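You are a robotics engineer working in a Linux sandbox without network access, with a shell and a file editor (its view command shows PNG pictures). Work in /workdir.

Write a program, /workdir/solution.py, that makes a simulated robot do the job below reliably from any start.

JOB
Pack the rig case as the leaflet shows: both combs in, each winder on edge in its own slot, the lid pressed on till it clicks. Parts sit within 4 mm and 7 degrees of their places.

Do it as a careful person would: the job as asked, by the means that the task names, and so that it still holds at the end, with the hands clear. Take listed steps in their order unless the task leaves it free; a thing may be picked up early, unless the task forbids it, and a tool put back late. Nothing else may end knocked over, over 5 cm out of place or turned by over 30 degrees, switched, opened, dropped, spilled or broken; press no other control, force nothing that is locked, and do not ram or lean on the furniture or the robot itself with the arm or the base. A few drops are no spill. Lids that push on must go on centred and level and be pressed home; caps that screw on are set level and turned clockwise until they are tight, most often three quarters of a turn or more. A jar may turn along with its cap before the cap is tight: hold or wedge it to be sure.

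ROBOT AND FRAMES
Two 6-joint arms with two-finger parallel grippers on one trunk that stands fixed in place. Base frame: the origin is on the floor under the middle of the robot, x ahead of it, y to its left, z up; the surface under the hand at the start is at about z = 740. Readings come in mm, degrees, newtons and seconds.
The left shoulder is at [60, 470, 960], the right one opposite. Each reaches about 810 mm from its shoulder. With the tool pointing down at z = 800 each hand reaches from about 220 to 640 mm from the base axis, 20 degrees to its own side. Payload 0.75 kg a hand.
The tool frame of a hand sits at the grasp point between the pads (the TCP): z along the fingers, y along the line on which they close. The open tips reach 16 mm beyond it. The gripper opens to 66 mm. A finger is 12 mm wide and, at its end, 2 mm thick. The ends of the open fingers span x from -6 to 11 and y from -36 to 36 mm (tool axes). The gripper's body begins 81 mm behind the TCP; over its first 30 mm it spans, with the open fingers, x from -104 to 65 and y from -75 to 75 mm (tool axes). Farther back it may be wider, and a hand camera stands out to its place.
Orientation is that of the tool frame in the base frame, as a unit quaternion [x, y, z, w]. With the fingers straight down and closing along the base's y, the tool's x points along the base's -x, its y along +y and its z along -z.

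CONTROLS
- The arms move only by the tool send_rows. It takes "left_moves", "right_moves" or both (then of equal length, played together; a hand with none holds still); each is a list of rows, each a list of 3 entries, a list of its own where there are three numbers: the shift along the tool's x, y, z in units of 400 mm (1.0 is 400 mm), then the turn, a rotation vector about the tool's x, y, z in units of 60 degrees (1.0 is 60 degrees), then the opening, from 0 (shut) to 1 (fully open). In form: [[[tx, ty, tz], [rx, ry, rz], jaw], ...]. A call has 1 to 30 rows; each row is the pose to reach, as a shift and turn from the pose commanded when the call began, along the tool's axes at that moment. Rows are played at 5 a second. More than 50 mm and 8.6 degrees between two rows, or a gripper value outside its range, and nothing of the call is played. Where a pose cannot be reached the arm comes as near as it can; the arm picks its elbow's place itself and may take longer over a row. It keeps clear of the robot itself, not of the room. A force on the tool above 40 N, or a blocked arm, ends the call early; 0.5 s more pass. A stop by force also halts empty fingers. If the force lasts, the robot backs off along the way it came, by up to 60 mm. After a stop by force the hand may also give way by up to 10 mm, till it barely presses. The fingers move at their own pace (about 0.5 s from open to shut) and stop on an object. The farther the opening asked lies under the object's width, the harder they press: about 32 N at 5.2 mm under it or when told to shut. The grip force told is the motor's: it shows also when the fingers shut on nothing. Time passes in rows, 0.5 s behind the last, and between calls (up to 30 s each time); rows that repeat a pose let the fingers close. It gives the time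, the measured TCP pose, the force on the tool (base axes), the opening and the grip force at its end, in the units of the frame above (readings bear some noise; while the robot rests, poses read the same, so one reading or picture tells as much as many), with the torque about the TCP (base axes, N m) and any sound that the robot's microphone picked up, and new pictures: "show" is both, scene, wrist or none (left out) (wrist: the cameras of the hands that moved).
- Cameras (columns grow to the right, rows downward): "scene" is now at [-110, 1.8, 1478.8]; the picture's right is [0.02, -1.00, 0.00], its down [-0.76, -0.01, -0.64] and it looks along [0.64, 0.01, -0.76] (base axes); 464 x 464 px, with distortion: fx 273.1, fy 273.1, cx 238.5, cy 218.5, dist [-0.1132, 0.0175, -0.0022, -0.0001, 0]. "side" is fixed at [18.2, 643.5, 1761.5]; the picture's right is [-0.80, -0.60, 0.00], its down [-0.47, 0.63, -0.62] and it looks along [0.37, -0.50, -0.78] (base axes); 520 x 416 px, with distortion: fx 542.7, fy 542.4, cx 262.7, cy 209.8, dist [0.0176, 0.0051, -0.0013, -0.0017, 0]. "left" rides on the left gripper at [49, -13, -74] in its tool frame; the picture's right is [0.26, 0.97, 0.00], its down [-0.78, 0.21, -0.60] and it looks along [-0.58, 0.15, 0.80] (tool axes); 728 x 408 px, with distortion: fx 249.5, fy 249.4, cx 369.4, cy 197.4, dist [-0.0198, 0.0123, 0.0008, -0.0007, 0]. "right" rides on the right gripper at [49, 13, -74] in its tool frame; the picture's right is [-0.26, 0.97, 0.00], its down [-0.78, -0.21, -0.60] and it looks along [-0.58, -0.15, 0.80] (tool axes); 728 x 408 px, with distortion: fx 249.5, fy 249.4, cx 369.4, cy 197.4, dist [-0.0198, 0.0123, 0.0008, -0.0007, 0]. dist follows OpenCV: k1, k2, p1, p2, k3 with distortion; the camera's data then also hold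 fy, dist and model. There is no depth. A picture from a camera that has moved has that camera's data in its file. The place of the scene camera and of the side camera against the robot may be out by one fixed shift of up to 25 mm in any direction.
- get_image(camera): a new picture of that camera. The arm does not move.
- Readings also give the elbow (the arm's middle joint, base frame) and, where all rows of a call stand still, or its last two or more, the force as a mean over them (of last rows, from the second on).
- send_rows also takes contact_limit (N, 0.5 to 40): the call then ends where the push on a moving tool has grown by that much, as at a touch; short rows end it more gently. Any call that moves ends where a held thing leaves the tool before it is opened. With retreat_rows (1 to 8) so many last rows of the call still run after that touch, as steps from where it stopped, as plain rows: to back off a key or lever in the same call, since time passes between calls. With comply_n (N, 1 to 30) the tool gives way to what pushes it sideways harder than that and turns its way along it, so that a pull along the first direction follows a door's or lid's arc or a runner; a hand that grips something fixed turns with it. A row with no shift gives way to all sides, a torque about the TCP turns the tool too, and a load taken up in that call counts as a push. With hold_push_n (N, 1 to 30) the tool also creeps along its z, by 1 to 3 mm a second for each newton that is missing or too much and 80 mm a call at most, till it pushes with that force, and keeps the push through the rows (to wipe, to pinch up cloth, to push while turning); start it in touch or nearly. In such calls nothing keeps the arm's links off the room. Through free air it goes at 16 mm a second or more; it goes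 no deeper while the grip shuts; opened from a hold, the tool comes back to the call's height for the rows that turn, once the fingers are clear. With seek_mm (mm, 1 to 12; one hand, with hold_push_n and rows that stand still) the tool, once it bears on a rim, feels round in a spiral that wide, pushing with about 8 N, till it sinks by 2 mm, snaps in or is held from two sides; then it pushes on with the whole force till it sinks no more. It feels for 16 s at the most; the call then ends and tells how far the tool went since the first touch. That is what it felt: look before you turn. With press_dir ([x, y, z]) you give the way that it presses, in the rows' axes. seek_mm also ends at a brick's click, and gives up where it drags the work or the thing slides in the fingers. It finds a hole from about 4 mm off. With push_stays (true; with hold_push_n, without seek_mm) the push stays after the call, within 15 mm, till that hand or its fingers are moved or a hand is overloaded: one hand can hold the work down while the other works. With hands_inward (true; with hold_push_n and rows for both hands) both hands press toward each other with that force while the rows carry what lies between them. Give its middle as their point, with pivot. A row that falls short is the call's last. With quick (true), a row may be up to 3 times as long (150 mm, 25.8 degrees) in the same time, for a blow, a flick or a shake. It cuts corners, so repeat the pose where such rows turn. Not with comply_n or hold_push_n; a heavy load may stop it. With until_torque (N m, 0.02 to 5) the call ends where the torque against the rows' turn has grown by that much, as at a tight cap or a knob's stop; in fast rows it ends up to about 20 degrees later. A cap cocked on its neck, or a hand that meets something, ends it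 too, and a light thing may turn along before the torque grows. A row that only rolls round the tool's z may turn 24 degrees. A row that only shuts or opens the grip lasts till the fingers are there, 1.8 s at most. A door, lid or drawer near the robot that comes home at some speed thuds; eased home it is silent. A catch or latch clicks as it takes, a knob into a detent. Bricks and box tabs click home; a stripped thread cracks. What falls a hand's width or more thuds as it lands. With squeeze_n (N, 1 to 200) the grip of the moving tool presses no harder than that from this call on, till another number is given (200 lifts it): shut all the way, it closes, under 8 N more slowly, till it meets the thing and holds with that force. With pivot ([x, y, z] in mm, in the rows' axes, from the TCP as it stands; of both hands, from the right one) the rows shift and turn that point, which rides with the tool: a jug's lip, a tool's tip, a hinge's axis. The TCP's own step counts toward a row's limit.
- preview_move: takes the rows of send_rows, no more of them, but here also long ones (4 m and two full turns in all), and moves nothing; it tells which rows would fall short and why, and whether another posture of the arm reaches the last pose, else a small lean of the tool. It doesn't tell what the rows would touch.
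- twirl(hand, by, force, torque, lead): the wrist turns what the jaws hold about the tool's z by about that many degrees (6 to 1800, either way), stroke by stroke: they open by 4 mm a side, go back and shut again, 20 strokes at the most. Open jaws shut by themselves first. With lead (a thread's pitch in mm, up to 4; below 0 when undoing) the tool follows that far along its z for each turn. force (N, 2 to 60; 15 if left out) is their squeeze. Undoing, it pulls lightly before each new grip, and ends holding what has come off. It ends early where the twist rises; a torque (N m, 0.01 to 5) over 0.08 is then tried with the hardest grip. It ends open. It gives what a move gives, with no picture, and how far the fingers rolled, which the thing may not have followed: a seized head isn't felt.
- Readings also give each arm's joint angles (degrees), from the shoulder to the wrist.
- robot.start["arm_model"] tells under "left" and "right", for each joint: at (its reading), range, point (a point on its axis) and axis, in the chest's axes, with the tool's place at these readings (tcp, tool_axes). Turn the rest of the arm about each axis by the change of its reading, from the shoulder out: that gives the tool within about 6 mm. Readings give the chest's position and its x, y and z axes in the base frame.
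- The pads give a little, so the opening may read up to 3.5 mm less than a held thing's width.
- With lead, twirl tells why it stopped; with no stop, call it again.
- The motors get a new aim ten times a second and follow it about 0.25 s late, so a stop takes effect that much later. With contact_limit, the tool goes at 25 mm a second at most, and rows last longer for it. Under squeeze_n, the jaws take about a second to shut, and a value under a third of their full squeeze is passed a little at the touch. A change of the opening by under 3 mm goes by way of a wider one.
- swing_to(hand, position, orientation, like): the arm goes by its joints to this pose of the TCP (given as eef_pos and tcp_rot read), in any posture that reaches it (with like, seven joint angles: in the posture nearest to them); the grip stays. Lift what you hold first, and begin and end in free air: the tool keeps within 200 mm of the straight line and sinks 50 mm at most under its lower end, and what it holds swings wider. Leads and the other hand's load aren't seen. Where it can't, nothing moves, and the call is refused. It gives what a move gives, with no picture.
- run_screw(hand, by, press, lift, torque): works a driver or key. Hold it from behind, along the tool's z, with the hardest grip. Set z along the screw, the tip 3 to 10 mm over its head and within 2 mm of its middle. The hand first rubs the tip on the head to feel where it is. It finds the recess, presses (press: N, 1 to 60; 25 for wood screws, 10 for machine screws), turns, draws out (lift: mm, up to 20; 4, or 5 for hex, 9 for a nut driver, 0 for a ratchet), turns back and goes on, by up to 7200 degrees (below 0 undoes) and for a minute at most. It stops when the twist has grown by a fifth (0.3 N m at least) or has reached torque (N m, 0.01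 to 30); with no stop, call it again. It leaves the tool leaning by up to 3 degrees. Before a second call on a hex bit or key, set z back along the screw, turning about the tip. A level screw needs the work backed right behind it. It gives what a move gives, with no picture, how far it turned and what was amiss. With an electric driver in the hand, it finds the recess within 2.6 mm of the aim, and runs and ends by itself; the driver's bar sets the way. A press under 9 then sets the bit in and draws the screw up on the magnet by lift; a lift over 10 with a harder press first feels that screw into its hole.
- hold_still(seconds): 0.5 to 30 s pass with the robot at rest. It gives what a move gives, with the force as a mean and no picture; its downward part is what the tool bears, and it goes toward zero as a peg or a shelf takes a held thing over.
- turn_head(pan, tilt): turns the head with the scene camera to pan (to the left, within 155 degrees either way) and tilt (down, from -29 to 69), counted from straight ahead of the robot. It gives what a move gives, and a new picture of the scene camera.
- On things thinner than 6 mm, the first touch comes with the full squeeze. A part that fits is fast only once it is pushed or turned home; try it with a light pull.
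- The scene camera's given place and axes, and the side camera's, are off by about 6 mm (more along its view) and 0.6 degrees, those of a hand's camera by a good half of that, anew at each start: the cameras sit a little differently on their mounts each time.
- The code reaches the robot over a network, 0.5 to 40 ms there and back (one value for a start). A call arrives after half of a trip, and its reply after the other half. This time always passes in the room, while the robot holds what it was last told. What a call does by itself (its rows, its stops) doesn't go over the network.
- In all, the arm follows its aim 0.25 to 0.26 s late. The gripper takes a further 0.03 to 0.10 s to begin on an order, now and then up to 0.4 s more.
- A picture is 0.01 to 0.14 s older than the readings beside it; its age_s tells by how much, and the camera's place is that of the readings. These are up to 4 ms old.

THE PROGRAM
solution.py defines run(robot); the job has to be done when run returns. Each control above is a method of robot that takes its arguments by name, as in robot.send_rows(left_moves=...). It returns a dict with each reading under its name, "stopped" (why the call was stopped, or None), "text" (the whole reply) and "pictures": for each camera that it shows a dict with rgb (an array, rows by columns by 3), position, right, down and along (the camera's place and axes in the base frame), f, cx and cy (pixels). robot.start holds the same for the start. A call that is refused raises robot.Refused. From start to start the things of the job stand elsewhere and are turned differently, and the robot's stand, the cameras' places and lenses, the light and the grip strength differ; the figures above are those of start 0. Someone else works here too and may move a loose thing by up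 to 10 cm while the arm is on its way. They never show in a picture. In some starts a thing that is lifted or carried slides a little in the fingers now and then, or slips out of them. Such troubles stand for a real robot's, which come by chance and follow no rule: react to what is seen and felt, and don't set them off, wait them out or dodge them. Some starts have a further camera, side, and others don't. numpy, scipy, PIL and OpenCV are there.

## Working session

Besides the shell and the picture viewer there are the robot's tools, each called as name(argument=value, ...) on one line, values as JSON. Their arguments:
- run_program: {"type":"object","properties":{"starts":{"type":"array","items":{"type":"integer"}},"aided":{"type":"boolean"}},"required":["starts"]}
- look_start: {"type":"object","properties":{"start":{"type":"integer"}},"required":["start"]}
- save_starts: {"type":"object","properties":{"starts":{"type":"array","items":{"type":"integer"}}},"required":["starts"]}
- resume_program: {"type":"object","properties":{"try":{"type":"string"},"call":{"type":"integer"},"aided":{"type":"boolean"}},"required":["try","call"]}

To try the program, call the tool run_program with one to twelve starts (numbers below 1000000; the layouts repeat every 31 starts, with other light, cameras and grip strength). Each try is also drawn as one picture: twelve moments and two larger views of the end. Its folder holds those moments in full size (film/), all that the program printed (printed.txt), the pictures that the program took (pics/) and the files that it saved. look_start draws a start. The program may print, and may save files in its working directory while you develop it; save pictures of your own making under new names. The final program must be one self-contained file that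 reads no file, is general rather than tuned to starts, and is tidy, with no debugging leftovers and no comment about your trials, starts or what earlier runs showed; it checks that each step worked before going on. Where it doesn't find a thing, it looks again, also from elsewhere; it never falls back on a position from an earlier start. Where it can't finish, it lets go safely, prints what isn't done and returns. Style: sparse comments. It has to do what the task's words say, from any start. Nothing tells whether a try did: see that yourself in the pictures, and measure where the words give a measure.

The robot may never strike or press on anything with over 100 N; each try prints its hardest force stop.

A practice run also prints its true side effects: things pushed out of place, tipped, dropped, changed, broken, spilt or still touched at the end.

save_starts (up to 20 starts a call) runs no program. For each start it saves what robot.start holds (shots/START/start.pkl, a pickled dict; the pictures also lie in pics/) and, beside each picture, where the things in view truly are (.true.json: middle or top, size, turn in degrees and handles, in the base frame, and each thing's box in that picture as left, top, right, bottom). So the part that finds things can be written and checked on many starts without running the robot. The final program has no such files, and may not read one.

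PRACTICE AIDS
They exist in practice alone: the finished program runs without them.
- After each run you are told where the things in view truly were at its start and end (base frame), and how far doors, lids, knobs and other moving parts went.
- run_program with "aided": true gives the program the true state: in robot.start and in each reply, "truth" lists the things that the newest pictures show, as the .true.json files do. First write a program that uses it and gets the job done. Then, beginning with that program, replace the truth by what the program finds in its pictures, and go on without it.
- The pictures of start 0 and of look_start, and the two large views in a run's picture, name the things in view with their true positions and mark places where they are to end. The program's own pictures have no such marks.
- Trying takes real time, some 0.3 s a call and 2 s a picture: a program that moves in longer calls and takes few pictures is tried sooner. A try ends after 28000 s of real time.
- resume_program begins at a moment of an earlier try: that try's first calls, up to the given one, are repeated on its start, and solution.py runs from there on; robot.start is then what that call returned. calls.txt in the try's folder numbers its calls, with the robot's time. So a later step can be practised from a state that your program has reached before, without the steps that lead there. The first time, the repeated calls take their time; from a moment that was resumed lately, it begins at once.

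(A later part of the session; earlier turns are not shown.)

```bash
cd /workdir && cat src/a_geom.py src/b_vision.py
```

```text
import collections
import copy
import itertools

import cv2
import numpy as np
from scipy import ndimage
from scipy.spatial.transform import Rotation

DEG = np.pi / 180
EX, EY, EZ = np.eye(3)
SIDES = (-1, 1)


# ---------------------------------------------------------------- geometry

def rot(vector):
    return cv2.Rodrigues(np.asarray(vector, float))[0]


def rotvec(R):
    return Rotation.from_matrix(R[:3, :3]).as_rotvec()


def pose(p=(0, 0, 0), R=None):
    T = np.eye(4)
    T[:3, 3] = p
    if R is not None:
        T[:3, :3] = R
    return T


def turn(axis, degrees):
    return pose(R=rot(np.asarray(axis) * degrees * DEG))


def inv(T):
    return pose(-T[:3, :3].T @ T[:3, 3], T[:3, :3].T)


def apply(T, points):
    if T.ndim > 2:
        return points @ np.swapaxes(T[..., :3, :3], -1, -2) + T[..., None, :3, 3]
    return np.asarray(points) @ T[:3, :3].T + T[:3, 3]


def shifted(T, offset):
    return pose(offset) @ T


def about(point, T):
    return pose(point) @ T @ pose(-np.asarray(point))


def nudged(T, twist):
    """T shifted by twist[:3] and turned about its own origin by twist[3:], in outer axes."""
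    return pose(T[:3, 3] + twist[:3], rot(twist[3:]) @ T[:3, :3])


def gap(A, B):
    """The twist that nudges A onto B."""
    return np.r_[B[:3, 3] - A[:3, 3], rotvec(B[:3, :3] @ A[:3, :3].T)]


def norm(v):
    return np.linalg.norm(v, axis=-1)


def unit(v):
    return v / np.maximum(norm(v), 1e-9)[..., None]


def wrap(angle):
    return (angle + np.pi) % (2 * np.pi) - np.pi


def lattice(lo, hi, step=np.inf):
    """Points that fill a box, no farther apart than `step`; by default just its corners."""
    counts = np.maximum(np.ceil((np.asarray(hi) - lo) / step), 1).astype(int) + 1
    return np.stack(np.meshgrid(*map(np.linspace, lo, hi, counts), indexing='ij'), -1).reshape(-1, len(lo))


def lever(offset):
    """Maps a twist about one point to the same motion about a point `offset` away."""
    M = np.eye(6)
    M[:3, 3:] = np.cross(np.eye(3), offset).T
    return M


def twice(T):
    return np.kron(np.eye(2), T[:3, :3])


def spread(mm, degrees, T=np.eye(3)):
    """A twist covariance from deviations along and about the axes of T."""
    deviations = np.r_[np.broadcast_to(mm, 3), np.broadcast_to(degrees, 3) * DEG]
    return twice(T) @ np.diag(deviations ** 2) @ twice(T).T


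class Kinematics:
    """A turret, shoulder and elbow with a spherical wrist; the turret angle counts to the left."""

    JOINTS = [0, 1, 3, 4, 5, 6]

    def __init__(self, model, chest):
        points = np.array(model['point'], float) + chest
        self.sign = np.ones(6)
        self.sign[[0, 3, 5]] = np.sign(model['axis'][0][2])
        self.limits = np.sort(np.array(model['range'])[self.JOINTS] * self.sign[:, None]) * DEG
        self.shoulder = points[1]
        upper = points[3] - points[1]
        self.upper, self.fore = norm(upper), norm(points[5] - points[3])
        self.hand = norm(np.array(model['tcp']) + chest - points[5])
        heading = model['at'][0] * self.sign[0] * DEG
        outward = upper @ [np.cos(heading), np.sin(heading), 0]
        self.bend = np.arctan2(outward, upper[2]) - model['at'][1] * DEG

    def angles(self, reading):
        return np.array(reading)[self.JOINTS] * self.sign * DEG

    def chain(self, q):
        """The tool's pose, with a point on each joint's axis and the axes."""
        R0 = rot(EZ * q[0])
        elbow = self.shoulder + R0 @ rot(EY * (q[1] + self.bend)) @ EZ * self.upper
        R2 = R0 @ rot(EY * (q[1] + q[2]))
        wrist = elbow + R2[:, 2] * self.fore
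        R3 = R2 @ rot(EZ * q[3])
        R = R3 @ rot(EY * q[4]) @ rot(EZ * q[5])
        points = np.array([self.shoulder, self.shoulder, elbow, wrist, wrist, wrist])
        axes = np.array([EZ, R0[:, 1], R0[:, 1], R2[:, 2], R3[:, 1], R[:, 2]])
        return pose(wrist + R[:, 2] * self.hand, R), points, axes

    def forward(self, q):
        return self.chain(q)[0]

    def jacobian(self, q):
        T, points, axes = self.chain(q)
        return np.vstack([np.cross(axes, T[:3, 3] - points).T, axes.T])

    def inverse(self, T):
        """Joint angles for a pose or a stack of poses; NaN where the arm is too short."""
        R = T[..., :3, :3]
        w = T[..., :3, 3] - R[..., 2] * self.hand - self.shoulder
        a, b, d = self.upper, self.fore, norm(w)
        with np.errstate(invalid='ignore'):
            q0 = np.arctan2(w[..., 1], w[..., 0])
            slope = np.arccos(w[..., 2] / d)
            q1 = slope - np.arccos((a * a + d * d - b * b) / (2 * a * d)) - self.bend
            q12 = slope + np.arccos((b * b + d * d - a * a) / (2 * b * d))
        c0, s0, c, s = np.cos(q0), np.sin(q0), np.cos(q12), np.sin(q12)
        rows = [[c0 * c, s0 * c, -s], [-s0, c0, 0 * c], [c0 * s, s0 * s, c]]
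        W = np.moveaxis(np.array(rows), (0, 1), (-2, -1)) @ R
        q3 = np.arctan2(W[..., 1, 2], W[..., 0, 2])
        q4 = np.arccos(np.clip(W[..., 2, 2], -1, 1))
        q5 = np.arctan2(W[..., 2, 1], -W[..., 2, 0])
        return np.stack([q0, q1, q12 - q1, q3, q4, q5], -1)


# ---------------------------------------------------------------- edge fitting

PAINTS = {
    'none': (90, 90, 90), 'table': (175, 140, 100), 'board': (118, 122, 118), 'line': (190, 192, 188),
    'block': (175, 142, 95), 'case': (48, 49, 53), 'rib': (105, 107, 112), 'comb': (205, 205, 200),
    'mat': (84, 85, 89), 'lid': (96, 108, 108), 'paper': (210, 210, 210), 'red': (170, 38, 42), 'orange': (220, 112, 40),
    'yellow': (205, 172, 38), 'green': (48, 128, 58), 'blue': (34, 76, 168),
}
PAINT = {name: i for i, name in enumerate(PAINTS)}
OPPONENT = np.array([[1 / 3, 1, .5], [1 / 3, -1, .5], [1 / 3, 0, -1]], np.float32)
SIDE_SHADE = -0.45


def features(rgb):
    """Log brightness, red against green, yellow against blue."""
    return np.log(np.asarray(rgb, np.float32) + 12) @ OPPONENT


LOOKS = features(list(PAINTS.values()))


def box(x, y, z, paint):
    return [min(x), min(y), min(z), max(x), max(y), max(z), PAINT[paint]]


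class Shape:
    """A rigid set of boxes with points strewn along their edges."""

    def __init__(self, boxes, step=1.5):
        boxes = np.array(boxes, float)
        self.lo, self.hi, self.paint = boxes[:, :3], boxes[:, 3:6], boxes[:, 6].astype(int)
        self.extent = np.array([self.lo.min(0), self.hi.max(0)])
        rows = []
        for i, size in enumerate(self.hi - self.lo):
            if self.paint[i] == PAINT['table']:
                continue
            for axis, a, b in itertools.product(range(3), (0, 1), (0, 1)):
                pitch = step if size[axis] < 300 else 2 * step
                n = int(round(size[axis] / pitch))
                part = np.tile(np.r_[np.roll([0., a, b], axis), axis, i, pitch, len(rows)], (n, 1))
                part[:, axis] = (np.arange(n) + .5) / max(n, 1)
                rows.append(part)
        rows = np.vstack(rows)
        fraction, owner = rows[:, :3], rows[:, 4].astype(int)
        self.points = self.lo[owner] + fraction * (self.hi - self.lo)[owner]
        self.along = np.eye(3)[rows[:, 3].astype(int)]
        self.faces = (2 * fraction - 1) * (1 - self.along)
        self.step, self.edge = rows[:, 5], rows[:, 6].astype(int)


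def slabs(origin, rays, lo, hi):
    step = 1 / np.where(abs(rays) < 1e-7, 1e-7, rays).astype(np.float32).T[:, :, None]
    a = (lo - origin).astype(np.float32).T[:, None] * step
    b = (hi - origin).astype(np.float32).T[:, None] * step
    enter = np.minimum(a, b)
    near, far = enter.max(0), np.maximum(a, b).min(0)
    return np.where((near <= far) & (far > 0), near, np.inf), enter


def cast(origin, rays, bodies):
    """What each ray meets first among (shape, pose) pairs: distance, paint, body, how far the face looks up."""
    depth, upward = np.full(len(rays), np.inf), np.ones(len(rays))
    paint, owner = np.zeros(len(rays), int), np.full(len(rays), -1)
    for k, (shape, T) in enumerate(bodies):
        o, d = apply(inv(T), origin), rays @ T[:3, :3]
        i = np.flatnonzero(slabs(o, d, shape.extent[:1], shape.extent[1:])[0][:, 0] < depth)
        if not len(i):
            continue
        near, enter = slabs(o, d[i], shape.lo, shape.hi)
        rows, first = np.arange(len(i)), near.argmin(1)
        closer = near[rows, first] < depth[i]
        i, rows, first = i[closer], rows[closer], first[closer]
        depth[i], paint[i], owner[i] = near[rows, first], shape.paint[first], k
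        axis = enter[:, rows, first].argmax(0)
        upward[i] = -np.sign(d[i, axis]) * T[2, axis]
    return depth, paint, owner, upward


class Edges:
    """Model points with their edge direction and the change of colour expected across the edge."""

    def __init__(self, points, along, change, variance=1.5):
        self.points, self.along, self.change, self.variance = points, along, change, variance
        weight = change * [0.25, 1, 1]
        self.weight = (weight / np.maximum((weight * change).sum(1), 1e-6)[:, None]).astype(np.float32)

    def __len__(self):
        return len(self.points)

    def moved(self, T):
        return Edges(apply(T, self.points), self.along @ T[:3, :3].T, self.change, self.variance)


class Fit:
    def __init__(self, motion, cov, matched=0, share=0.):
        self.motion, self.cov, self.matched, self.share = motion, cov, matched, share
        self.info, self.pull = np.zeros((6, 6)), np.zeros(6)


class View:
    """One picture with its lens, its camera's pose and the pixels that are not hidden."""

    def __init__(self, picture):
        self.rgb = np.asarray(picture['rgb'], np.float32)
        self.features = features(cv2.GaussianBlur(self.rgb, (0, 0), 0.7))
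        self.focal = np.array([picture['f'], picture.get('fy', picture['f'])])
        self.centre = np.array([picture['cx'], picture['cy']])
        self.dist = np.array(picture.get('dist', np.zeros(5)), float)
        u, _, vt = np.linalg.svd(np.c_[picture['right'], picture['down'], picture['along']])
        self.pose = pose(picture['position'], u @ vt)
        self.clear = np.zeros(self.rgb.shape[:2], np.uint8)
        self.clear[2:-2, 2:-2] = 1

    def project(self, points):
        c = apply(inv(self.pose), points)
        x, y = np.moveaxis(c[..., :2] / np.maximum(c[..., 2:], 1.), -1, 0)
        k1, k2, p1, p2, k3 = self.dist
        r = np.minimum(x * x + y * y, 4)
        gain = 1 + r * (k1 + r * (k2 + r * k3))
        a, b = np.clip(x, -2, 2), np.clip(y, -2, 2)
        bent = [x * gain + 2 * p1 * a * b + p2 * (r + 2 * a * a), y * gain + p1 * (r + 2 * b * b) + 2 * p2 * a * b]
        return np.stack(bent, -1) * self.focal + self.centre

    def rays(self, pixels):
        flat = (np.asarray(pixels, float).reshape(-1, 1, 2) - self.centre) / self.focal
        xy = cv2.undistortPoints(flat, np.eye(3), self.dist)[:, 0]
        return unit(np.c_[xy, np.ones(len(xy))]) @ self.pose[:3, :3].T

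    def on_level(self, pixels, z):
        rays, eye = self.rays(pixels), self.pose[:3, 3]
        return eye + rays * ((z - eye[2]) / np.minimum(rays[:, 2], -1e-3))[:, None]

    def shows(self, pixels):
        h, w = self.clear.shape
        return self.clear[np.clip(pixels[..., 1] + .5, 0, h - 1).astype(int),
                          np.clip(pixels[..., 0] + .5, 0, w - 1).astype(int)] > 0

    def sees(self, points):
        return self.shows(self.project(points)) & ((points - self.pose[:3, 3]) @ self.pose[:3, 2] > 10)

    def hide(self, corners, margin=2):
        """Masks the convex body with these corners."""
        depth = (corners - self.pose[:3, 3]) @ self.pose[:3, 2] - 4
        cuts = [corners[i] + (corners[j] - corners[i]) * depth[i] / (depth[i] - depth[j])
                for i in np.flatnonzero(depth > 0) for j in np.flatnonzero(depth <= 0)]
        if depth.max() > 0:
            hull = cv2.convexHull(np.round(self.project(np.vstack([corners[depth > 0]] + cuts))).astype(np.int32))
            cv2.fillConvexPoly(self.clear, hull, 0)
            cv2.polylines(self.clear, [hull], True, 0, 2 * margin + 1)

    def across(self, points, along):
        """Pixels, unit normals in the picture and pixels per mm along the edge."""
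        pixels = self.project(points)
        tangent = self.project(points + along * .5) - pixels
        return pixels, unit(tangent)[:, ::-1] * [1, -1], 2 * norm(tangent)

    def edges(self, bodies, others=(), spacing=6., reach=700.):
        """The edges of the (shape, pose) pairs that should show among the others."""
        eye, found = self.pose[:3, 3], []
        for shape, T in bodies:
            toward, points = apply(inv(T), eye) - shape.points, apply(T, shape.points)
            i = ((shape.faces * toward).max(1) > 0) & (norm(toward) < reach) & self.sees(points)
            points, along = points[i], shape.along[i] @ T[:3, :3].T
            pixels, normals, scale = self.across(points, along)
            keep = np.diff(np.cumsum(scale * shape.step[i]) // spacing, prepend=0) > 0
            edge = shape.edge[i][keep]
            found.append([a[keep] for a in (points, along, pixels, normals)] + [np.bincount(edge)[edge]])
        points, along, pixels, normals, in_line = (np.concatenate(a) for a in zip(*found))
        if not len(points):
            return Edges(points, along, points)
        rays = self.rays(np.vstack([pixels - .6 * normals, pixels + .6 * normals]))
        depth, paint, owner, upward = (a.reshape(2, -1) for a in cast(eye, rays, [*bodies, *others]))
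        look = LOOKS[paint].astype(float)
        look[..., 0] += SIDE_SHADE * (1 - np.clip(upward, 0, 1)) * (paint != PAINT['case'])
        change = look[1] - look[0]
        off = depth - norm(points - eye)
        slack = 1.5 + .015 * norm(points - eye)
        keep = ((owner < len(bodies)) & (abs(off) < slack)).any(0) & (off.min(0) > -slack)
        keep &= norm(change) > .25
        return Edges(points[keep], along[keep], change[keep], 1 + .07 * in_line[keep])

    @staticmethod
    def strip(image, pixels, normals, offsets):
        at = (pixels[:, None] + offsets[..., None] * normals[:, None]).astype(np.float32)
        return cv2.remap(image, at, None, cv2.INTER_LINEAR, borderMode=cv2.BORDER_REPLICATE), at

    def responses(self, edges, pixels, normals, reach):
        """How much each place across each edge looks like that edge, 0 to 1."""
        strip, at = self.strip(self.features, pixels, normals, np.arange(-reach - 1.5, reach + 2)[None])
        step = strip[:, 3:] - strip[:, :-3]
        response = np.einsum('ntc,nc->nt', step, edges.weight)
        scale = np.array([.5, 1, 1], np.float32)
        agree = response * norm(edges.change * scale)[:, None] / (norm(step * scale) + .01)
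        shown = self.shows(at)
        response = np.tanh(np.maximum(response - .06, 0) * 2.2) * np.clip(agree * 2 - .5, 0, 1)
        return response, shown[:, 3:] & shown[:, :-3]

    def sharpen(self, pixels, normals, offsets):
        """The steepest place of the colour step near each offset, to a fraction of a pixel."""
        grid = np.arange(-3, 3.1, .5)
        strip = self.strip(self.rgb, pixels, normals, offsets[:, None] + grid)[0]
        slope = np.einsum('ntc,nc->nt', strip[:, 2:] - strip[:, :-2], strip[:, 9] - strip[:, 3])
        slope = np.maximum(slope - .45 * slope[:, 2:-2].max(1, keepdims=True), 1e-6)
        return offsets + slope @ grid[1:-1] / slope.sum(1)

    def linearise(self, edges, motion, pivot):
        points = apply(motion, edges.points)
        pixels, normals, _ = self.across(points, edges.along @ motion[:3, :3].T)
        shift = ((self.project(points + .1 * np.eye(3)[:, None]) - pixels) * normals).sum(-1).T * 10
        return pixels, normals, np.c_[shift, np.cross(points - apply(motion, pivot), shift)]

    def search(self, edges, pivot, cov):
        """The twist about the pivot that lays the most edges on their like; an annealed random search."""
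        pixels, normals, J = self.linearise(edges, np.eye(4), pivot)
        root = np.linalg.cholesky(cov)
        _, sizes, axes = np.linalg.svd(J @ root / np.sqrt(len(J)), full_matrices=False)
        root = root @ axes.T
        A = (J @ root).T.astype(np.float32)
        reach = int(np.clip(3 * np.percentile(norm(A.T), 90), 6, 110))
        response, shown = self.responses(edges, pixels, normals, reach)
        response = np.where(shown, response, 0).astype(np.float32)
        base = np.arange(len(J)) * (2 * reach + 1)
        random = np.random.default_rng(0)
        z = np.vstack([np.zeros(6), random.normal(size=(2000, 6)) * random.uniform(.4, 1.5, (2000, 1))])
        width = np.clip(.3 * sizes[1], 1.5, 9)
        while True:
            size = 2 * int(round(width * .75)) + 1
            soft = ndimage.uniform_filter1d(ndimage.maximum_filter1d(response, size), size)
            soft = np.where(shown, soft, np.maximum(soft, .25))
            soft[:, [0, -1]] = .1
            at = np.clip(z.astype(np.float32) @ A + (reach + .5), 0, 2 * reach).astype(np.int32)
            score = soft.ravel()[at + base].mean(1) - (z * z).sum(1) * max(.003, .5 / len(J))
            best = z[np.argsort(-score)[:30]]
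            if width <= 1.5:
                return root @ best[0]
            jitter = random.normal(size=(750, 6)) * np.minimum(.5, .45 * width / np.maximum(sizes, 1e-6))
            z = np.vstack([best, np.repeat(best, 25, 0) + jitter])
            width *= .7

    def match(self, edges, pixels, normals, width):
        reach = int(2 * width + 1)
        response, shown = self.responses(edges, pixels, normals, reach)
        grid = np.arange(-reach, reach + 1)
        peaks = response * shown * (response >= ndimage.maximum_filter1d(response, 3))
        peaks[:, [0, -1]] = 0
        k = (peaks * np.exp(-.5 * (grid / (1.3 * width)) ** 2)).argmax(1)
        strength = peaks[np.arange(len(k)), k]
        return self.sharpen(pixels, normals, grid[k]), np.where(strength > .15, strength, 0), shown[:, reach]

    def fit(self, edges_at, pivot, cov, wide=True):
        """The rigid motion of a model, with prior `cov` about `pivot`, that matches the picture.

        edges_at(motion) gives the model's visible edges after such a motion."""
        twist, prior = np.zeros(6), np.linalg.inv(cov)

        def motion():
            return nudged(pose(pivot), twist) @ pose(-pivot)

        if wide:
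            edges = edges_at(motion())
            if len(edges) >= 8:
                twist = self.search(edges, pivot, cov)
        for widths in ((5, 3), (2, 1.4, 1.2)) if wide else ((2.5, 1.6, 1.2),):
            edges, start = edges_at(motion()), motion()
            if len(edges) < 8:
                return Fit(np.eye(4), cov)
            for width in widths:
                pixels, normals, J = self.linearise(edges, motion() @ inv(start), apply(start, pivot))
                offset, strength, shown = self.match(edges, pixels, normals, width)
                step = np.zeros(6)
                for _ in range(4):
                    weight = strength / (1 + ((offset - J @ step) / (.7 * width)) ** 2) ** 2 / edges.variance
                    info = J.T @ (J * weight[:, None])
                    step = np.linalg.solve(info + prior, J.T @ (weight * offset) - prior @ twist)
                twist = np.r_[twist[:3] + step[:3], rotvec(rot(step[3:]) @ rot(twist[3:]))]
        good = (strength > 0) & (abs(offset - J @ step) < 1.3)
        result = Fit(motion(), np.linalg.inv(info + prior), good.sum(), good.sum() / max(shown.sum(), 1))
        result.info, result.pull = info, (info + prior) @ twist
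        result.edges, result.good = edges, good
        return result

    def locate(self, bodies, others, cov, wide=True, reach=700., spacing=7.):
        """Corrects the camera's pose against bodies that stand still."""
        guess = self.pose

        def edges_at(motion):
            self.pose = inv(motion) @ guess
            edges = self.edges(bodies, others, spacing, reach)
            self.pose = guess
            return edges.moved(motion)

        result = self.fit(edges_at, guess[:3, 3], cov, wide)
        result.pose = inv(result.motion) @ guess
        return result

    def track(self, body, others, cov, wide=True, spacing=4.):
        """Corrects a body's pose."""
        shape, T = body
        result = self.fit(lambda motion: self.edges([(shape, motion @ T)], others, spacing), T[:3, 3], cov, wide)
        result.pose = result.motion @ T
        return result
```

```bash
cd /workdir && cat src/c_fingers.py src/d_kit.py src/e_arm.py
```

```text
# ---------------------------------------------------------------- the gripper

TIP = np.array([3., 0, 15.6])
PAD = TIP - 5 * EZ
WIDE = 66.
DOWN = turn(EY, 180)
HOUSINGS = [((-38, 38), (-75, 75), (-110, -81)), ((-34, 34), (-34, 34), (-235, -110)),
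            ((-110, -34), (-24, 24), (-155, -108)), ((38, 57), (-24, 24), (-90, -69)),
            ((57, 66), (-24, 24), (-92, -81))]


def finger_edges(width):
    """The outline of both fingers as their own camera sees it, in the tool's frame."""
    points, along, change = [], [], []
    back, front = np.array([-1.75, width / 2 - .06, 15.55]), np.array([7.86, width / 2 - .06, 15.5])
    inner, outer, thick = np.array([-.356, .098, -1]), np.array([.206, .421, -1]), 2.7 * EY
    for side in SIDES:
        for a, b, n in ((back + 55 * inner, back + 3 * inner, 30),
                        (.85 * back + .15 * front, .15 * back + .85 * front, 8),
                        (front + thick + 2 * outer, front + thick + 26 * outer, 20)):
            points.append(np.linspace(a, b, n) * [1, side, 1])
            along.append(np.tile(unit(b - a) * [1, side, 1], (n, 1)))
            change.append(np.tile(side * EX, (n, 1)))
    return Edges(np.vstack(points), np.vstack(along), np.vstack(change))


def finger_hulls(width):
    """Convex pieces that cover the fingers; each row is a level z with its x and y spans."""
    blade = [(15.8, -2, 8.2, 0, 2.9), (-55, -27, 23, 6.5, 32.5)]
    knuckle = [(-22, 0, 16, 3.5, 18), (-42, 0, 26, 5.5, 26), (-55, 0, 27, 6, 29), (-80, -29, 22, 5, 34)]
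    return [np.array([(x, side * (width / 2 + y), z) for z, *s in piece for x in s[:2] for y in s[2:]])
            for piece in (blade, knuckle) for side in SIDES]


def finger_points(width):
    shares = np.array([0, .07, .14, .22, .32, .45, .6, .8, 1])[:, None, None]
    return np.vstack([(hull[:4] + shares * (hull[4:] - hull[:4])).reshape(-1, 3) for hull in finger_hulls(width)[:2]])


HOUSING_POINTS = np.vstack([lattice(*np.transpose(spans), (25, 25, 200)) for spans in HOUSINGS])


def hand_distance(points, width):
    """How far points in the tool's frame lie from the hand; the housings count as 10 mm larger."""
    fingers = finger_points(width).reshape(2, -1, 4, 3)
    slices = np.concatenate([fingers[:, :-1:2], fingers[:, 2::2]], 2).reshape(-1, 8, 3)
    lo = np.vstack([slices.min(1), np.array(HOUSINGS)[..., 0] - 10])
    hi = np.vstack([slices.max(1), np.array(HOUSINGS)[..., 1] + 10])
    return np.min([norm(points - np.clip(points, a, b)) for a, b in zip(lo, hi)], 0)


# ---------------------------------------------------------------- the kit

COLOURS = ('red', 'orange', 'yellow', 'green', 'blue')
TABLE_HEIGHT = 740.
BOARD_THICKNESS = 12.
BAY = {'long': 45.65, 'short': -68.85}
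SLOT_PITCH = 26.
CASE_FLOOR, CASE_FLANGE, CASE_RIM = 4., 18., 24.
COMB_BASE = 3.


def board_shape():
    """The board with its racks and stops; its origin lies under the middle of the case."""
    boxes = [box((-240, 700), (-650, 750), (-40, -BOARD_THICKNESS), 'table'),
             box((-185, 135), (-390, 390), (-.4, 0), 'board'),
             box((-184.9, 134.9), (-389.9, 389.9), (-BOARD_THICKNESS, -.4), 'block')]
    for s in SIDES:
        boxes += [box((-25 + s * 155.3, -25 + s * 154.1), (-385.3, 385.3), (-.1, .02), 'line'),
                  box((-180.3, 130.3), (s * 385.3, s * 384.1), (-.1, .02), 'line'),
                  box((-44.8, 44.8), (s * 116.6, s * 124.5), (0, 7.7), 'block')]
        boxes += [box((s * 73.5, s * 81.4), (y - 19.9, y + 19.9), (0, 7.7), 'block') for y in (-80, 80)]
        boxes += [box((x + 46 * k + s * 6.2, x + 46 * k + s * 13.7), (y - 21.8, y + 21.8), (0, 7.7), 'block')
                  for k in range(5) for x, y in ((-125, 312.5), (-91, 190.2))]
    return Shape(boxes)


def case_shape():
    boxes = [box((-70, 70), (-113, 113), (0, CASE_FLOOR), 'mat'), box((-71, 71), (-25, -22), (0, 20), 'case')]
    for s in SIDES:
        boxes += [box((s * 72.3, s * 70), (-115.2, 115.2), (0, CASE_RIM), 'case'),
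                  box((-72.3, 72.3), (s * 115.2, s * 113), (0, CASE_RIM), 'case'),
                  box((s * 76.45, s * 71), (-119.5, 119.5), (15, 17.7), 'case'),
                  box((-76.45, 76.45), (s * 119.5, s * 114), (15, 17.7), 'case')]
        boxes += [box((s * 70, s * 64.05), (y + t * 15.5, y + t * 18.5), (1, 15.9), 'rib')
                  for t in SIDES for y in BAY.values()]
    return Shape(boxes)


def winder_shape(half, colour):
    rails = [box((-half, half), (-4.45, 4.45), (s * 15, s * 6.8), colour) for s in SIDES]
    return Shape(rails + [box((3.3 - half, half - 3.3), (-4.45, 4.45), (-6.8, 6.8), colour)], 1.)


def comb_shape():
    ends = [-69.4] + [k * SLOT_PITCH + s * 5.55 for k in range(-2, 3) for s in SIDES] + [69.4]
    teeth = [box(ends[i:i + 2], (-14.85, 14.85), (-5.6, 8.2), 'comb') for i in range(0, 12, 2)]
    return Shape(teeth + [box((-69.4, 69.4), (-14.85, 14.85), (-8.5, -5.6), 'comb')], 1.)


def lid_shape():
    posts = [box((s * 43.9, s * 34.7), (-4.5, 4.5), (1, 16), 'blue') for s in SIDES]
    return Shape(posts + [box((-43.9, 43.9), (-5.3, 5.3), (16, 25), 'blue'),
                          box((-119.5, 119.5), (-76.5, 76.5), (-25, 1), 'lid')], 1.)


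def leaflet_shape():
    """Steps that cover the leaning leaflet; the origin is the middle of its foot."""
    return Shape([box((12 * k, 200), (-212, 212), (0, 24 * (k + 1)), 'paper') for k in range(11)], 50.)


class Thing:
    """A loose part: x runs along it, z is up when it stands as it is packed."""

    def __init__(self, kind, colour):
        self.kind, self.colour = kind, colour
        self.winder = kind in BAY
        self.name = f'{kind} {colour} winder' if self.winder else kind
        if self.winder:
            self.shape = winder_shape(64.64 if kind == 'long' else 41.2, colour)
        else:
            self.shape = {'comb': comb_shape, 'lid': lid_shape, 'case': case_shape}[kind]()
        self.half = self.shape.extent[1]
        self.handle = self.shape.hi[2] if kind == 'lid' else self.half
        self.hull = lattice(*self.shape.extent, (8, 12, 50))
        self.pose = self.base = self.seat = None
        self.packed = False

    @property
    def body(self):
        return self.shape, self.pose

    @property
    def home(self):
        return self.base.pose @ self.seat

    @property
    def foot(self):
        return apply(self.pose, -self.half[2] * np.sign(self.pose[2, 2]) * EZ)

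    def face(self, up=EZ):
        """Which long face looks most toward `up`, in quarter turns about x from the top."""
        return int(np.argmax([(self.pose @ turn(EX, 90 * k))[:3, 2] @ up for k in range(4)]))

    def likes(self, T):
        """The poses in which the part looks as it does at T."""
        turns = [np.eye(4), turn(EZ, 180)] + [turn(EX, 180), turn(EY, 180)] * self.winder
        return T @ np.array(turns)

    def nearest(self, T):
        return max(self.likes(T), key=lambda like: np.trace(like[:3, :3].T @ self.pose[:3, :3]))


class Terrain:
    """A height map of bodies, one cell a millimetre."""

    CORNER, CELLS = np.array([-320, -620]), np.array([760, 1240])

    def __init__(self, bodies):
        heights = np.full(self.CELLS, -BOARD_THICKNESS, np.float32)
        boxes = [apply(T, lattice(lo, hi)) for shape, T in bodies for lo, hi in zip(shape.lo, shape.hi)]
        for corners in sorted(boxes, key=lambda c: c[:, 2].max()):
            hull = cv2.convexHull(np.round(corners[:, :2] - self.CORNER)[:, ::-1].astype(np.int32))
            cv2.fillConvexPoly(heights, hull, corners[:, 2].max())
        self.maps = {0: heights}

    def height(self, points, radius=0):
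        if radius not in self.maps:
            disc = cv2.getStructuringElement(cv2.MORPH_ELLIPSE, (2 * radius + 1,) * 2)
            self.maps[radius] = cv2.dilate(self.maps[0], disc)
        cells = np.clip(points[..., :2] - self.CORNER + .5, 0, self.CELLS - 1).astype(int)
        return self.maps[radius][cells[..., 0], cells[..., 1]]

    def depth(self, points, radius, above=0.):
        """How deep the points reach into the terrain, were it wider by `radius` and higher by `above`."""
        return np.maximum((self.height(points, radius) + above - points[..., 2]).max(-1), 0)

    def crowding(self, tools, width):
        """A cost for each tool pose that grows as the hand comes close to things."""
        fingers, housing = apply(tools, finger_points(width)), apply(tools, HOUSING_POINTS)
        return (4 * self.depth(fingers, 1) + .3 * np.minimum(self.depth(fingers, 4), 8)
                + 4 * self.depth(housing, 8, 6) + .15 * np.minimum(self.depth(housing, 16, 16), 20))


# ---------------------------------------------------------------- an arm

class Setback(Exception):
    """A step did not work; the part has to be looked at and tried anew."""


class Arm:
    """One arm: its readings, its last command, and a running estimate of where its tool truly is.

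    The estimate's state is a shift (3), joint offsets (6), a twist of the tool (6) and a local rest (6)."""

    LOCAL = spread(.7, .15)
    JITTER = spread(.15, .05)
    SAG = np.array([0, 0, .25, 0, .05, 0]) * DEG
    FRICTION = np.array([.11, 1.3, .45, .18, .24, .22]) * DEG
    BOUNDS = np.array([[-120, -60, 26, -115, 13, -170], [120, 69, 160, 115, 120, 170]]) * DEG
    COMFORT = np.array([[-100, -40, 48, -85, 28, -160], [100, 61, 140, 85, 108, 160]]) * DEG

    def __init__(self, start, name):
        self.name = name
        self.side = 1 if name == 'left' else -1
        self.kin = Kinematics(start['arm_model'][name], np.array(start['chest position'], float))
        self.read(start)
        self.aim, self.jaw, self.in_step = self.q.copy(), WIDE, False
        self.way = np.zeros(6)
        self.trim = np.zeros((2, 6))
        self.stand = np.eye(4)
        self.forget()
        self.mount = inv(self.kin.forward(self.q)) @ View(start['pictures'][name]).pose
        self.mount_cov = spread([2.5, 2.5, 4.5], .25, self.mount)
        self.load = self.grip = None

    def forget(self):
        deviations = np.r_[[12, 12, 5], np.array([1, .8, 1, 2, 2, 2]) * DEG, [.5] * 3, [.25 * DEG] * 3, np.zeros(6)]
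        self.state, self.cov, self.anchor = np.zeros(21), np.diag(deviations ** 2), self.q.copy()
        self.cov[15:, 15:] = self.LOCAL

    def read(self, reply):
        q = self.kin.angles(reply[self.name + '_joint angles'])
        told = pose(reply[self.name + '_eef_pos'], Rotation.from_quat(reply[self.name + '_tcp_rot']).as_matrix())
        J, rounding = self.kin.jacobian(q), (.04 * DEG) ** 2
        rest = gap(self.kin.forward(q), told)
        self.q = q + rounding * J.T @ np.linalg.solve(rounding * J @ J.T + spread(.07, .05), rest)
        self.width = reply[self.name + '_grip_width']
        self.force = np.array(reply[self.name + '_ft_force'])

    def memory(self, q):
        return np.exp(-norm((q - self.anchor) * [1, 1, 1, .5, .5, .3]) / (120 * DEG))

    def tool_at(self, q):
        x = self.state
        T = self.stand @ self.kin.forward(q + x[3:9]) @ pose(x[9:12], rot(x[12:15]))
        return nudged(shifted(T, x[:3]), x[15:] * self.memory(q))

    @property
    def tool(self):
        return self.tool_at(self.q)

    def rough_joints(self, tools):
        x = self.state
        return self.kin.inverse(inv(self.stand) @ pose(-x[:3]) @ tools @ inv(pose(x[9:12], rot(x[12:15])))) - x[3:9]

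    def joints(self, tool):
        """The readings at which the tool truly has this pose."""
        q = self.rough_joints(tool)
        if not np.isnan(q).any():
            q = self.rough_joints(nudged(tool, -self.state[15:] * self.memory(q)))
        if not ((q > self.BOUNDS[0] - 6 * DEG) & (q < self.BOUNDS[1] + 4 * DEG)).all():
            raise Setback('out of reach')
        return q

    def strain(self, tools):
        """A cost for each tool pose that grows toward the ends of the arm's range."""
        q = self.rough_joints(tools)[..., None, :]
        used = np.nan_to_num((q - self.COMFORT) / (self.BOUNDS - self.COMFORT), nan=2).clip(0)
        return np.where(used < 1, 4 * used ** 2, np.inf).sum((-1, -2))

    def camera_prior(self):
        """Brings the estimate to the present posture; gives the camera's pose, its sensitivity and its covariance."""
        keep = self.memory(self.q)
        fade = np.r_[np.ones(15), np.full(6, keep)]
        self.state, self.cov, self.anchor = self.state * fade, self.cov * np.outer(fade, fade), self.q.copy()
        self.cov[15:, 15:] += (1 - keep ** 2) * self.LOCAL
        tool, J = self.tool, self.kin.jacobian(self.q + self.state[3:9])
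        camera = tool @ self.mount
        L = lever(camera[:3, 3] - tool[:3, 3])
        H = L @ np.c_[np.eye(6, 3), twice(self.stand) @ J, twice(tool), np.eye(6)]
        return camera, H, H @ self.cov @ H.T + L @ self.JITTER @ L.T

    def absorb(self, H, prior, fit):
        """Takes in a fit of the camera against the fixed scene."""
        blend = self.cov @ H.T @ np.linalg.inv(np.eye(6) + fit.info @ prior)
        self.state = self.state - blend @ fit.pull
        cov = self.cov - blend @ fit.info @ H @ self.cov
        self.cov = (cov + cov.T) / 2

    def find_mount(self, view):
        """Places the camera on the hand by the outline of the fingers."""
        view.pose, edges = self.mount, finger_edges(self.width)
        fit = view.fit(edges.moved, self.mount[:3, 3], self.mount_cov + spread(.15, .01))
        if fit.share > .55:
            self.mount, self.mount_cov = inv(fit.motion) @ self.mount, fit.cov

    def lag(self, q, way):
        """How far the joints rest from their command after last turning `way` (-1 to 1 each)."""
        lag = self.SAG - way * self.FRICTION + (1 - way) / 2 * self.trim[0] + (1 + way) / 2 * self.trim[1]
        reach = self.kin.upper * np.sin(q[1] + self.kin.bend) + self.kin.fore * np.sin(q[1] + q[2])
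        lag[1] += .003 * DEG * reach
        return lag

    def aims(self, path):
        """Commands, a row each, that make the readings follow a path in spite of sag and friction."""
        aims, before = [self.aim], self.q
        for q in path:
            self.way = np.clip(self.way + (q - before) / (self.FRICTION * .04 + .015 * DEG), -1, 1)
            aim = np.clip(q - self.lag(q, self.way), *(self.kin.limits + [.3 * DEG, -.3 * DEG]).T)
            aims += list(np.linspace(aims[-1], aim, int(self.strides(aims[-1], aim)) + 2)[1:])
            before = q
        return aims[1:]

    def shift_for(self, offset, point):
        """The shift of the command that moves a point of the hand by `offset`, given the joints' play."""
        J, offset = self.kin.jacobian(self.aim), offset @ self.stand[:3, :3]
        effect = (lever((point - self.tool[:3, 3]) @ self.stand[:3, :3]) @ J)[:3]
        extra = lattice((-4, -4, -4), (4, 4, 2), (.25, .25, 1))
        lead = self.way * self.FRICTION + (offset + extra) @ np.linalg.inv(J)[:, :3].T
        miss = (lead - np.clip(lead, -self.FRICTION, self.FRICTION)) @ effect.T - offset
        return offset + extra[np.argmin(miss ** 2 @ [1, 1, .15] + extra ** 2 @ [.015, .015, .03])]

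    def learn_lag(self, before, gain):
        turned = (self.q - before) * self.way
        surprise = np.clip(self.q - self.aim - self.lag(self.q, self.way), -.6 * DEG, .6 * DEG)
        for j in np.flatnonzero((abs(self.way) > .8) & (turned > -.05 * DEG)):
            k = int(self.way[j] > 0)
            self.trim[k, j] = np.clip(self.trim[k, j] + gain * surprise[j], -DEG, DEG)

    def rows(self, aims):
        start = inv(self.kin.forward(self.aim))
        steps = [start @ self.kin.forward(q) for q in aims]
        return [[np.round(T[:3, 3] / 400, 7).tolist(), np.round(rotvec(T) / (60 * DEG), 7).tolist(), self.jaw / WIDE]
                for T in steps]

    def strides(self, a, b):
        """The length of a move between two postures, in longest rows."""
        twist = self.kin.jacobian((a + b) / 2) @ (b - a)
        return max(norm(twist[:3]) / 48, norm(twist[3:]) / (8.3 * DEG), abs(b - a).max() / (12 * DEG))

    def paced(self, postures, pace):
        """A path from here through the postures at up to `pace` strides a row, easing in and out."""
        postures = np.array([self.q, *postures])
        marks = np.cumsum([0] + [self.strides(a, b) + 1e-6 for a, b in zip(postures, postures[1:])])
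        count = np.arange(1, marks[-1] / pace + 3)
        speed = np.minimum(np.minimum(count, count[::-1]) / 3, 1)
        at = np.cumsum(speed) / speed.sum() * marks[-1]
        return list(np.transpose([np.interp(at, marks, joint) for joint in postures.T]))

    def line(self, start, end):
        twist = gap(start, end)
        steps = int(norm(twist[:3]) / 6 + norm(twist[3:]) / (3 * DEG)) + 1
        return [self.joints(nudged(start, twist * (k + 1) / steps)) for k in range(steps)]

    def outline(self):
        """Points of the hand and of its load, in the tool's frame."""
        load = [apply(self.grip, self.load.hull)] if self.load else []
        return np.vstack([finger_points(self.width), HOUSING_POINTS, *load])
```

```bash
cd /workdir && cat src/f_cell.py src/h_plan.py
```

```text
# ---------------------------------------------------------------- moving and looking

class Cell:
    """The robot and what it knows of the table, in the frame of the board."""

    def __init__(self, robot):
        self.robot = robot
        self.arms = [Arm(robot.start, name) for name in ('left', 'right')]
        self.board, self.case = (board_shape(), np.eye(4)), Thing('case', 'case')
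        self.case.pose = np.eye(4)
        self.leaflet = (leaflet_shape(), pose((160, 0, -BOARD_THICKNESS)))
        self.combs = [Thing('comb', 'comb') for _ in BAY]
        self.winders = [Thing(kind, colour) for kind in BAY for colour in COLOURS]
        self.lid = Thing('lid', 'blue')
        self.things = self.combs + self.winders + [self.lid]
        self.parked = set()
        self.clicked = False

    def other(self, arm):
        return self.arms[arm is self.arms[0]]

    def bodies(self, *without):
        return [self.board] + [t.body for t in [self.case] + self.things if t.pose is not None and t not in without]

    def terrain(self, *without):
        return Terrain(self.bodies(*without, *(arm.load for arm in self.arms)) + [self.leaflet])

    def take(self, reply):
        self.clicked |= 'click' in reply['text']
        for arm in self.arms:
            arm.read(reply)
            if arm.load:
                arm.load.pose = arm.tool @ arm.grip
        return reply

    def swing(self, arm, q):
        """Moves by an absolute order, after which the commanded pose is known exactly."""
        T = arm.kin.forward(q)
        arm.way = np.sign(q - arm.q)
        reply = self.take(self.robot.swing_to(hand=arm.name, position=T[:3, 3].tolist(),
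                                              orientation=Rotation.from_matrix(T[:3, :3]).as_quat().tolist()))
        arm.aim, arm.in_step = (arm.q.copy(), False) if reply['stopped'] else (q, True)

    def play(self, arm, aims, **options):
        for chunk in np.array_split(aims, (len(aims) + 29) // 30):
            reply = self.take(self.robot.send_rows(**{arm.name + '_moves': arm.rows(chunk)}, **options))
            arm.aim = chunk[-1]
            if reply['stopped']:
                arm.aim, arm.in_step = arm.q.copy(), False
                raise Setback(reply['stopped'])
        return reply

    def move(self, arm, postures, pace=.8, free=True):
        before = arm.q
        self.play(arm, arm.aims(arm.paced(postures, pace)))
        if free:
            arm.learn_lag(before, .25)

    def glide(self, arm, *tools, pace=.25, free=True):
        """Moves the tool along straight lines."""
        postures = [q for a, b in zip([arm.tool, *tools], tools) for q in arm.line(a, b)]
        self.move(arm, postures, pace, free)

    def shift(self, arm, shifts):
        """Shifts the command without turning it; the arm follows such rows more exactly."""
        aim, q, start = arm.aim, arm.q, arm.kin.forward(arm.aim)
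        aims = arm.kin.inverse(np.array([shifted(start, offset) for offset in shifts]))
        if not (aims[:, 1] < arm.kin.limits[1, 1]).all():
            raise Setback('out of reach')
        self.play(arm, aims)
        asked, turned = arm.aim - aim, arm.q - q
        arm.way = np.clip(arm.way + (asked - turned) / arm.FRICTION + turned * (asked * turned > 0) / (.1 * DEG), -1, 1)

    def nudge(self, arm, offset, point):
        rows = int(np.clip(norm(offset) / 2, 2, 10))
        self.shift(arm, np.linspace(0, arm.shift_for(np.asarray(offset), point), rows + 1)[1:])

    def wiggle(self, arm, radius, sink):
        phase = np.arange(1, 21) / 20
        size = radius * np.minimum(phase / .75, (1 - phase) / .25)
        self.shift(arm, np.c_[size * np.cos(21 * phase), size * np.sin(21 * phase), -sink * phase])

    def set_jaw(self, arm, width):
        arm.jaw = float(np.clip(width, 0, WIDE))
        self.play(arm, [arm.aim])

    def travel(self, arm, goal):
        """Moves by the joints to a posture, on the flattest arc that clears the table's things."""
        terrain, outline = self.terrain(), arm.outline()
        share = np.linspace(0, 1, int(np.clip(2 * arm.strides(arm.q, goal), 4, 24)))[:, None]
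        arcs = []
        for height in (0, 2, 5, 9, 14, 20):
            bump = np.sin(np.pi * share).clip(0) ** .7 * height * DEG * np.array([0, -1.5, 1, 0, .3, 0])
            path = arm.q + share * (goal - arm.q) + bump
            depth = terrain.depth(apply(np.array([arm.tool_at(q) for q in path]), outline), 16, 20)
            arcs.append((10 * (depth - np.interp(share[:, 0], (0, 1), depth[[0, -1]])).max() + height, path))
        self.move(arm, min(arcs, key=lambda arc: arc[0])[1][1:])

    def park(self, arm):
        if arm not in self.parked:
            self.travel(arm, np.r_[np.array([0, 0, 88, 0, 75]) * DEG, np.clip(arm.q[5], -2, 2)])
            self.parked.add(arm)

    def transit(self, arm, tool):
        """Brings the tool over the table; the other arm makes way unless it holds something."""
        goal = arm.joints(tool)
        if not self.other(arm).load:
            self.park(self.other(arm))
        if not arm.in_step:
            self.swing(arm, arm.q - np.array([0, 4, 0, 0, 0, 0]) * DEG)
        self.parked.discard(arm)
        self.travel(arm, goal)

    def vantage(self, target, distance, arms=None):
        """The arm and the tool pose that best look down on a point."""
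        terrain, best = self.terrain(), (np.inf, None, None)
        for arm in arms or self.arms:
            sideways = unit(np.cross(target - apply(arm.stand, arm.kin.shoulder), EZ))
            choices = list(itertools.product(range(0, 61, 10), range(0, 360, 20)))
            tools = np.array([pose(target) @ turn(sideways, lean) @ turn(EZ, yaw) @ pose(distance * EZ) @ DOWN
                              @ turn(EY, 24) @ pose(-arm.mount[:3, 3]) for lean, yaw in choices])
            way = np.nan_to_num(abs(arm.rough_joints(tools) - arm.q)).max(1)
            cost = arm.strain(tools) + (np.array(choices)[:, 0] / 20) ** 2 + way / 2
            cost += terrain.depth(apply(tools, arm.outline()), 16, 30)
            if cost.min() < best[0]:
                best = cost.min(), arm, tools[cost.argmin()]
        if best[1] is None:
            raise Setback('no view of that place')
        return best[1:]

    def look(self, arm):
        """Takes a picture with the hand's camera and corrects the arm's estimate by it."""
        view = View(self.play(arm, [arm.aim], show='wrist')['pictures'][arm.name])
        if not arm.load and np.trace(arm.mount_cov) > .05:
            arm.find_mount(view)
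        view.pose, H, prior = arm.camera_prior()
        for hand in self.arms:
            hulls = finger_hulls(hand.width) + [lattice(*np.transpose(spans)) for spans in HOUSINGS if hand is not arm]
            for hull in hulls:
                view.hide(apply(hand.tool, hull))
        fixed = [self.board, self.case.body]
        fit = view.locate(fixed, self.bodies()[2:], prior, wide=np.trace(prior) > 6, reach=480.)
        if fit.share < .55:
            fit = view.locate(fixed, self.bodies()[2:], prior, reach=480.)
        view.located = fit.share > .45 and fit.matched > 40
        if view.located:
            arm.absorb(H, prior, fit)
        view.pose = arm.tool @ arm.mount
        if arm.load:
            arm.load.pose = arm.tool @ arm.grip
        return view

    def inspect(self, target, distance, arms=None):
        arm, tool = self.vantage(np.array(target, float), distance, arms)
        arm.jaw = WIDE
        self.transit(arm, tool)
        return self.look(arm)

    def follow(self, view, thing, cov):
        """Corrects a part's pose by a picture; tells whether the part was there."""
        fit = view.track(thing.body, self.bodies(thing), cov)
        found = fit.share > .5 and fit.matched > 20
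        if found:
            thing.pose = fit.pose
        return found

    def follow_load(self, arm, view):
        cov = spread([2, .3, 2], [.8, 3, 1], arm.tool)
        L = lever(arm.load.pose[:3, 3] - apply(arm.tool, PAD))
        view = copy.copy(view)
        view.clear = np.pad(np.ones_like(view.clear)[2:-2, 2:-2], 2) if arm.load.kind != 'lid' else view.clear
        for scale in (1, 9):
            if self.follow(view, arm.load, scale * L @ cov @ L.T):
                arm.grip = inv(arm.tool) @ arm.load.pose
                return True
        return False


# ---------------------------------------------------------------- choosing a grasp

Plan = collections.namedtuple('Plan', 'cost arm face grasp held purpose goal')
HOVER = 55.


def girth(thing, face):
    """Half the width between the fingers and half the height, for a grasp from that face."""
    return thing.handle[[2, 1] if face % 2 else [1, 2]]


def grasps(thing, face):
    """Tool poses in the part's frame that take it from that face, and their costs."""
    length, top = thing.handle[0], girth(thing, face)[1]
    offsets = [-39, -13, 13, 39] if thing.kind == 'comb' else [x for x in range(-48, 49, 12) if abs(x) < length - 12]
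    tools, costs = [], []
    for flip, pitch, offset, shallow in itertools.product((0, 180), range(-48, 49, 8), offsets, (0, 4)):
        lowest = (TIP - PAD)[2] * np.cos(pitch * DEG) + 5 * abs(np.sin(pitch * DEG))
        height = max(top - 7, lowest + 1.2 - top) + shallow
        if height - lowest < top - 6:
            tools.append(turn(EX, 90 * face) @ turn(EZ, flip) @ pose((offset, 0, height)) @ DOWN
                         @ turn(EY, pitch) @ pose(-PAD))
            wanted = .55 * length * np.sign(pitch + .1) * (face % 2)
            costs.append(((pitch - 20) / 24) ** 2 + ((offset - wanted) / (18 if thing.winder else 12)) ** 2 + shallow)
    return np.array(tools), np.array(costs)


def pick_costs(arm, thing, face, tools, terrain):
    """For each grasp the cheapest way to make it, askew if the arm is too short for a square one."""
    width, top = girth(thing, face)
    U = turn(EX, 90 * face)
    pads = np.tile(np.eye(4), (len(tools), 1, 1))
    pads[:, :3, 3] = tools[:, :3] @ np.r_[PAD, 1]
    best, made = np.full(len(tools), np.inf), tools.copy()
    skews = [(((roll * width / 10) ** 2 / min(top, 12) + (yaw / 6) ** 2), roll, yaw)
             for roll in range(-30, 31, 5) for yaw in range(-24, 25, 8) if width * abs(np.sin(roll * DEG)) < .35 * top]
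    for penalty, roll, yaw in sorted(skews):
        lift = (width + 5) * abs(np.sin(roll * DEG)) * (top < 10)
        local = pads @ U @ pose(lift * EZ) @ turn(EZ, yaw) @ turn(EX, roll) @ inv(U) @ np.linalg.inv(pads) @ tools
        world = thing.pose @ local
        cost = penalty + np.maximum(arm.strain(world), arm.strain(shifted(world, HOVER * EZ)) / 2)
        open_ = np.flatnonzero(cost < best)
        cost[open_] += terrain.crowding(world[open_], 2 * width + 10)
        made[cost < best], best = local[cost < best], np.minimum(cost, best)
    return best, made


def goal_costs(arm, thing, face, tools, goals, penalties, terrain=None):
    """For each grasp the cheapest of the part's goal poses, and its cost."""
    world = goals[:, None] @ tools
    cost = penalties[:, None] + np.maximum(arm.strain(world), arm.strain(shifted(world, HOVER * EZ)) / 2)
    cost[world[..., 2, 2] > -.4] = np.inf
    if terrain:
        cost[np.isfinite(cost)] += terrain.crowding(world[np.isfinite(cost)], 2 * girth(thing, face)[0] + 6)
    return cost.min(0), goals[cost.argmin(0)]


def homes(thing):
    """The part's packed poses with their costs; a winder may go into its slot leaning a little."""
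    foot, scale = -thing.half[2] * EZ * .5, 3 if thing.winder else .8
    options = [(like, (lean / scale) ** 2) for lean in range(-12, 13, 2)
               for like in thing.likes(thing.home @ about(foot, turn(EX, lean)))]
    return tuple(np.array(column) for column in zip(*options))


def free_spots(thing, face, terrain):
    """Poses with that face up on empty parts of the board."""
    stance = turn(EZ, 90) @ turn(EX, -90 * face)
    hull = apply(stance, thing.hull)
    places = np.c_[lattice((-145, -330), (95, 330), (15, 30)), np.full(17 * 23, -hull[:, 2].min())]
    free = terrain.height(places[:, None] + hull, 20).max(1) < 1
    free &= terrain.height(places[:, None] + 1.2 * hull).min(1) > -1
    return np.array([shifted(stance, place) for place in places[free]]).reshape(-1, 4, 4)


def plan_move(cell, thing, giver=None):
    """The best next move for a part: home, onto the board for a better grasp, or into the other hand."""
    terrain, plans = cell.terrain(thing), []
    face = thing.face(EZ - EY * giver.side if giver else EZ)
    upright = face % 2 == 0 if thing.winder else face == 0
    tools, base = grasps(thing, face)
    spots = free_spots(thing, face, terrain)
    onward = norm(spots[:, :3, 3] - thing.pose[:3, 3]) / 300
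    routes = []
    if upright:
        routes.append(('home', *homes(thing), terrain))
        onward += np.min([(arm.strain(spots[:, None] @ tools) + base + goal_costs(arm, thing, face, tools, *routes[0][1:])[0])
                         .min(1) for arm in cell.arms], 0)
    if len(spots) and (upright or giver):
        routes.append(('aside', np.vstack([spots, spots @ turn(EY if face % 2 else EZ, 180)]), np.tile(onward + 5, 2), None))
    for arm in cell.arms:
        if arm is giver:
            continue
        cost, made = pick_costs(arm, thing, face, tools, terrain)
        if giver:
            points = apply(inv(giver.tool) @ thing.pose @ made, np.vstack([finger_points(2 * girth(thing, face)[0] + 16),
                                                                          HOUSING_POINTS]))
            cost += np.maximum(10 - hand_distance(points, giver.width + 10).min(1), 0) ** 2
        for purpose, *route in routes or [('pass', *pass_poses(cell, arm, thing, face), terrain)]:
            ending, goals = goal_costs(arm, thing, face, tools, *route)
            k = np.argmin(base + cost + ending)
            plans.append(Plan(base[k] + cost[k] + ending[k], arm, face, made[k], tools[k], purpose, goals[k]))
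    best = min(plans, key=lambda plan: plan.cost)
    if best.cost > 150:
        raise Setback('no grasp in reach')
    return best


def pass_poses(cell, arm, thing, face):
    """Poses between the arms in which the face in the hand looks toward this arm and the next one toward the other."""
    place = pose((-125, arm.stand[1, 3], 75)) @ turn(EX, -45 * arm.side)
    goals = np.array([place @ turn(EZ, yaw) @ turn(EX, -90 * face) for yaw in (0, 180)])
    top_offered = goals[:, 2, 2] > 0
    return goals, np.where(top_offered, 0, 2 if thing.winder or face == 2 else 40)
```

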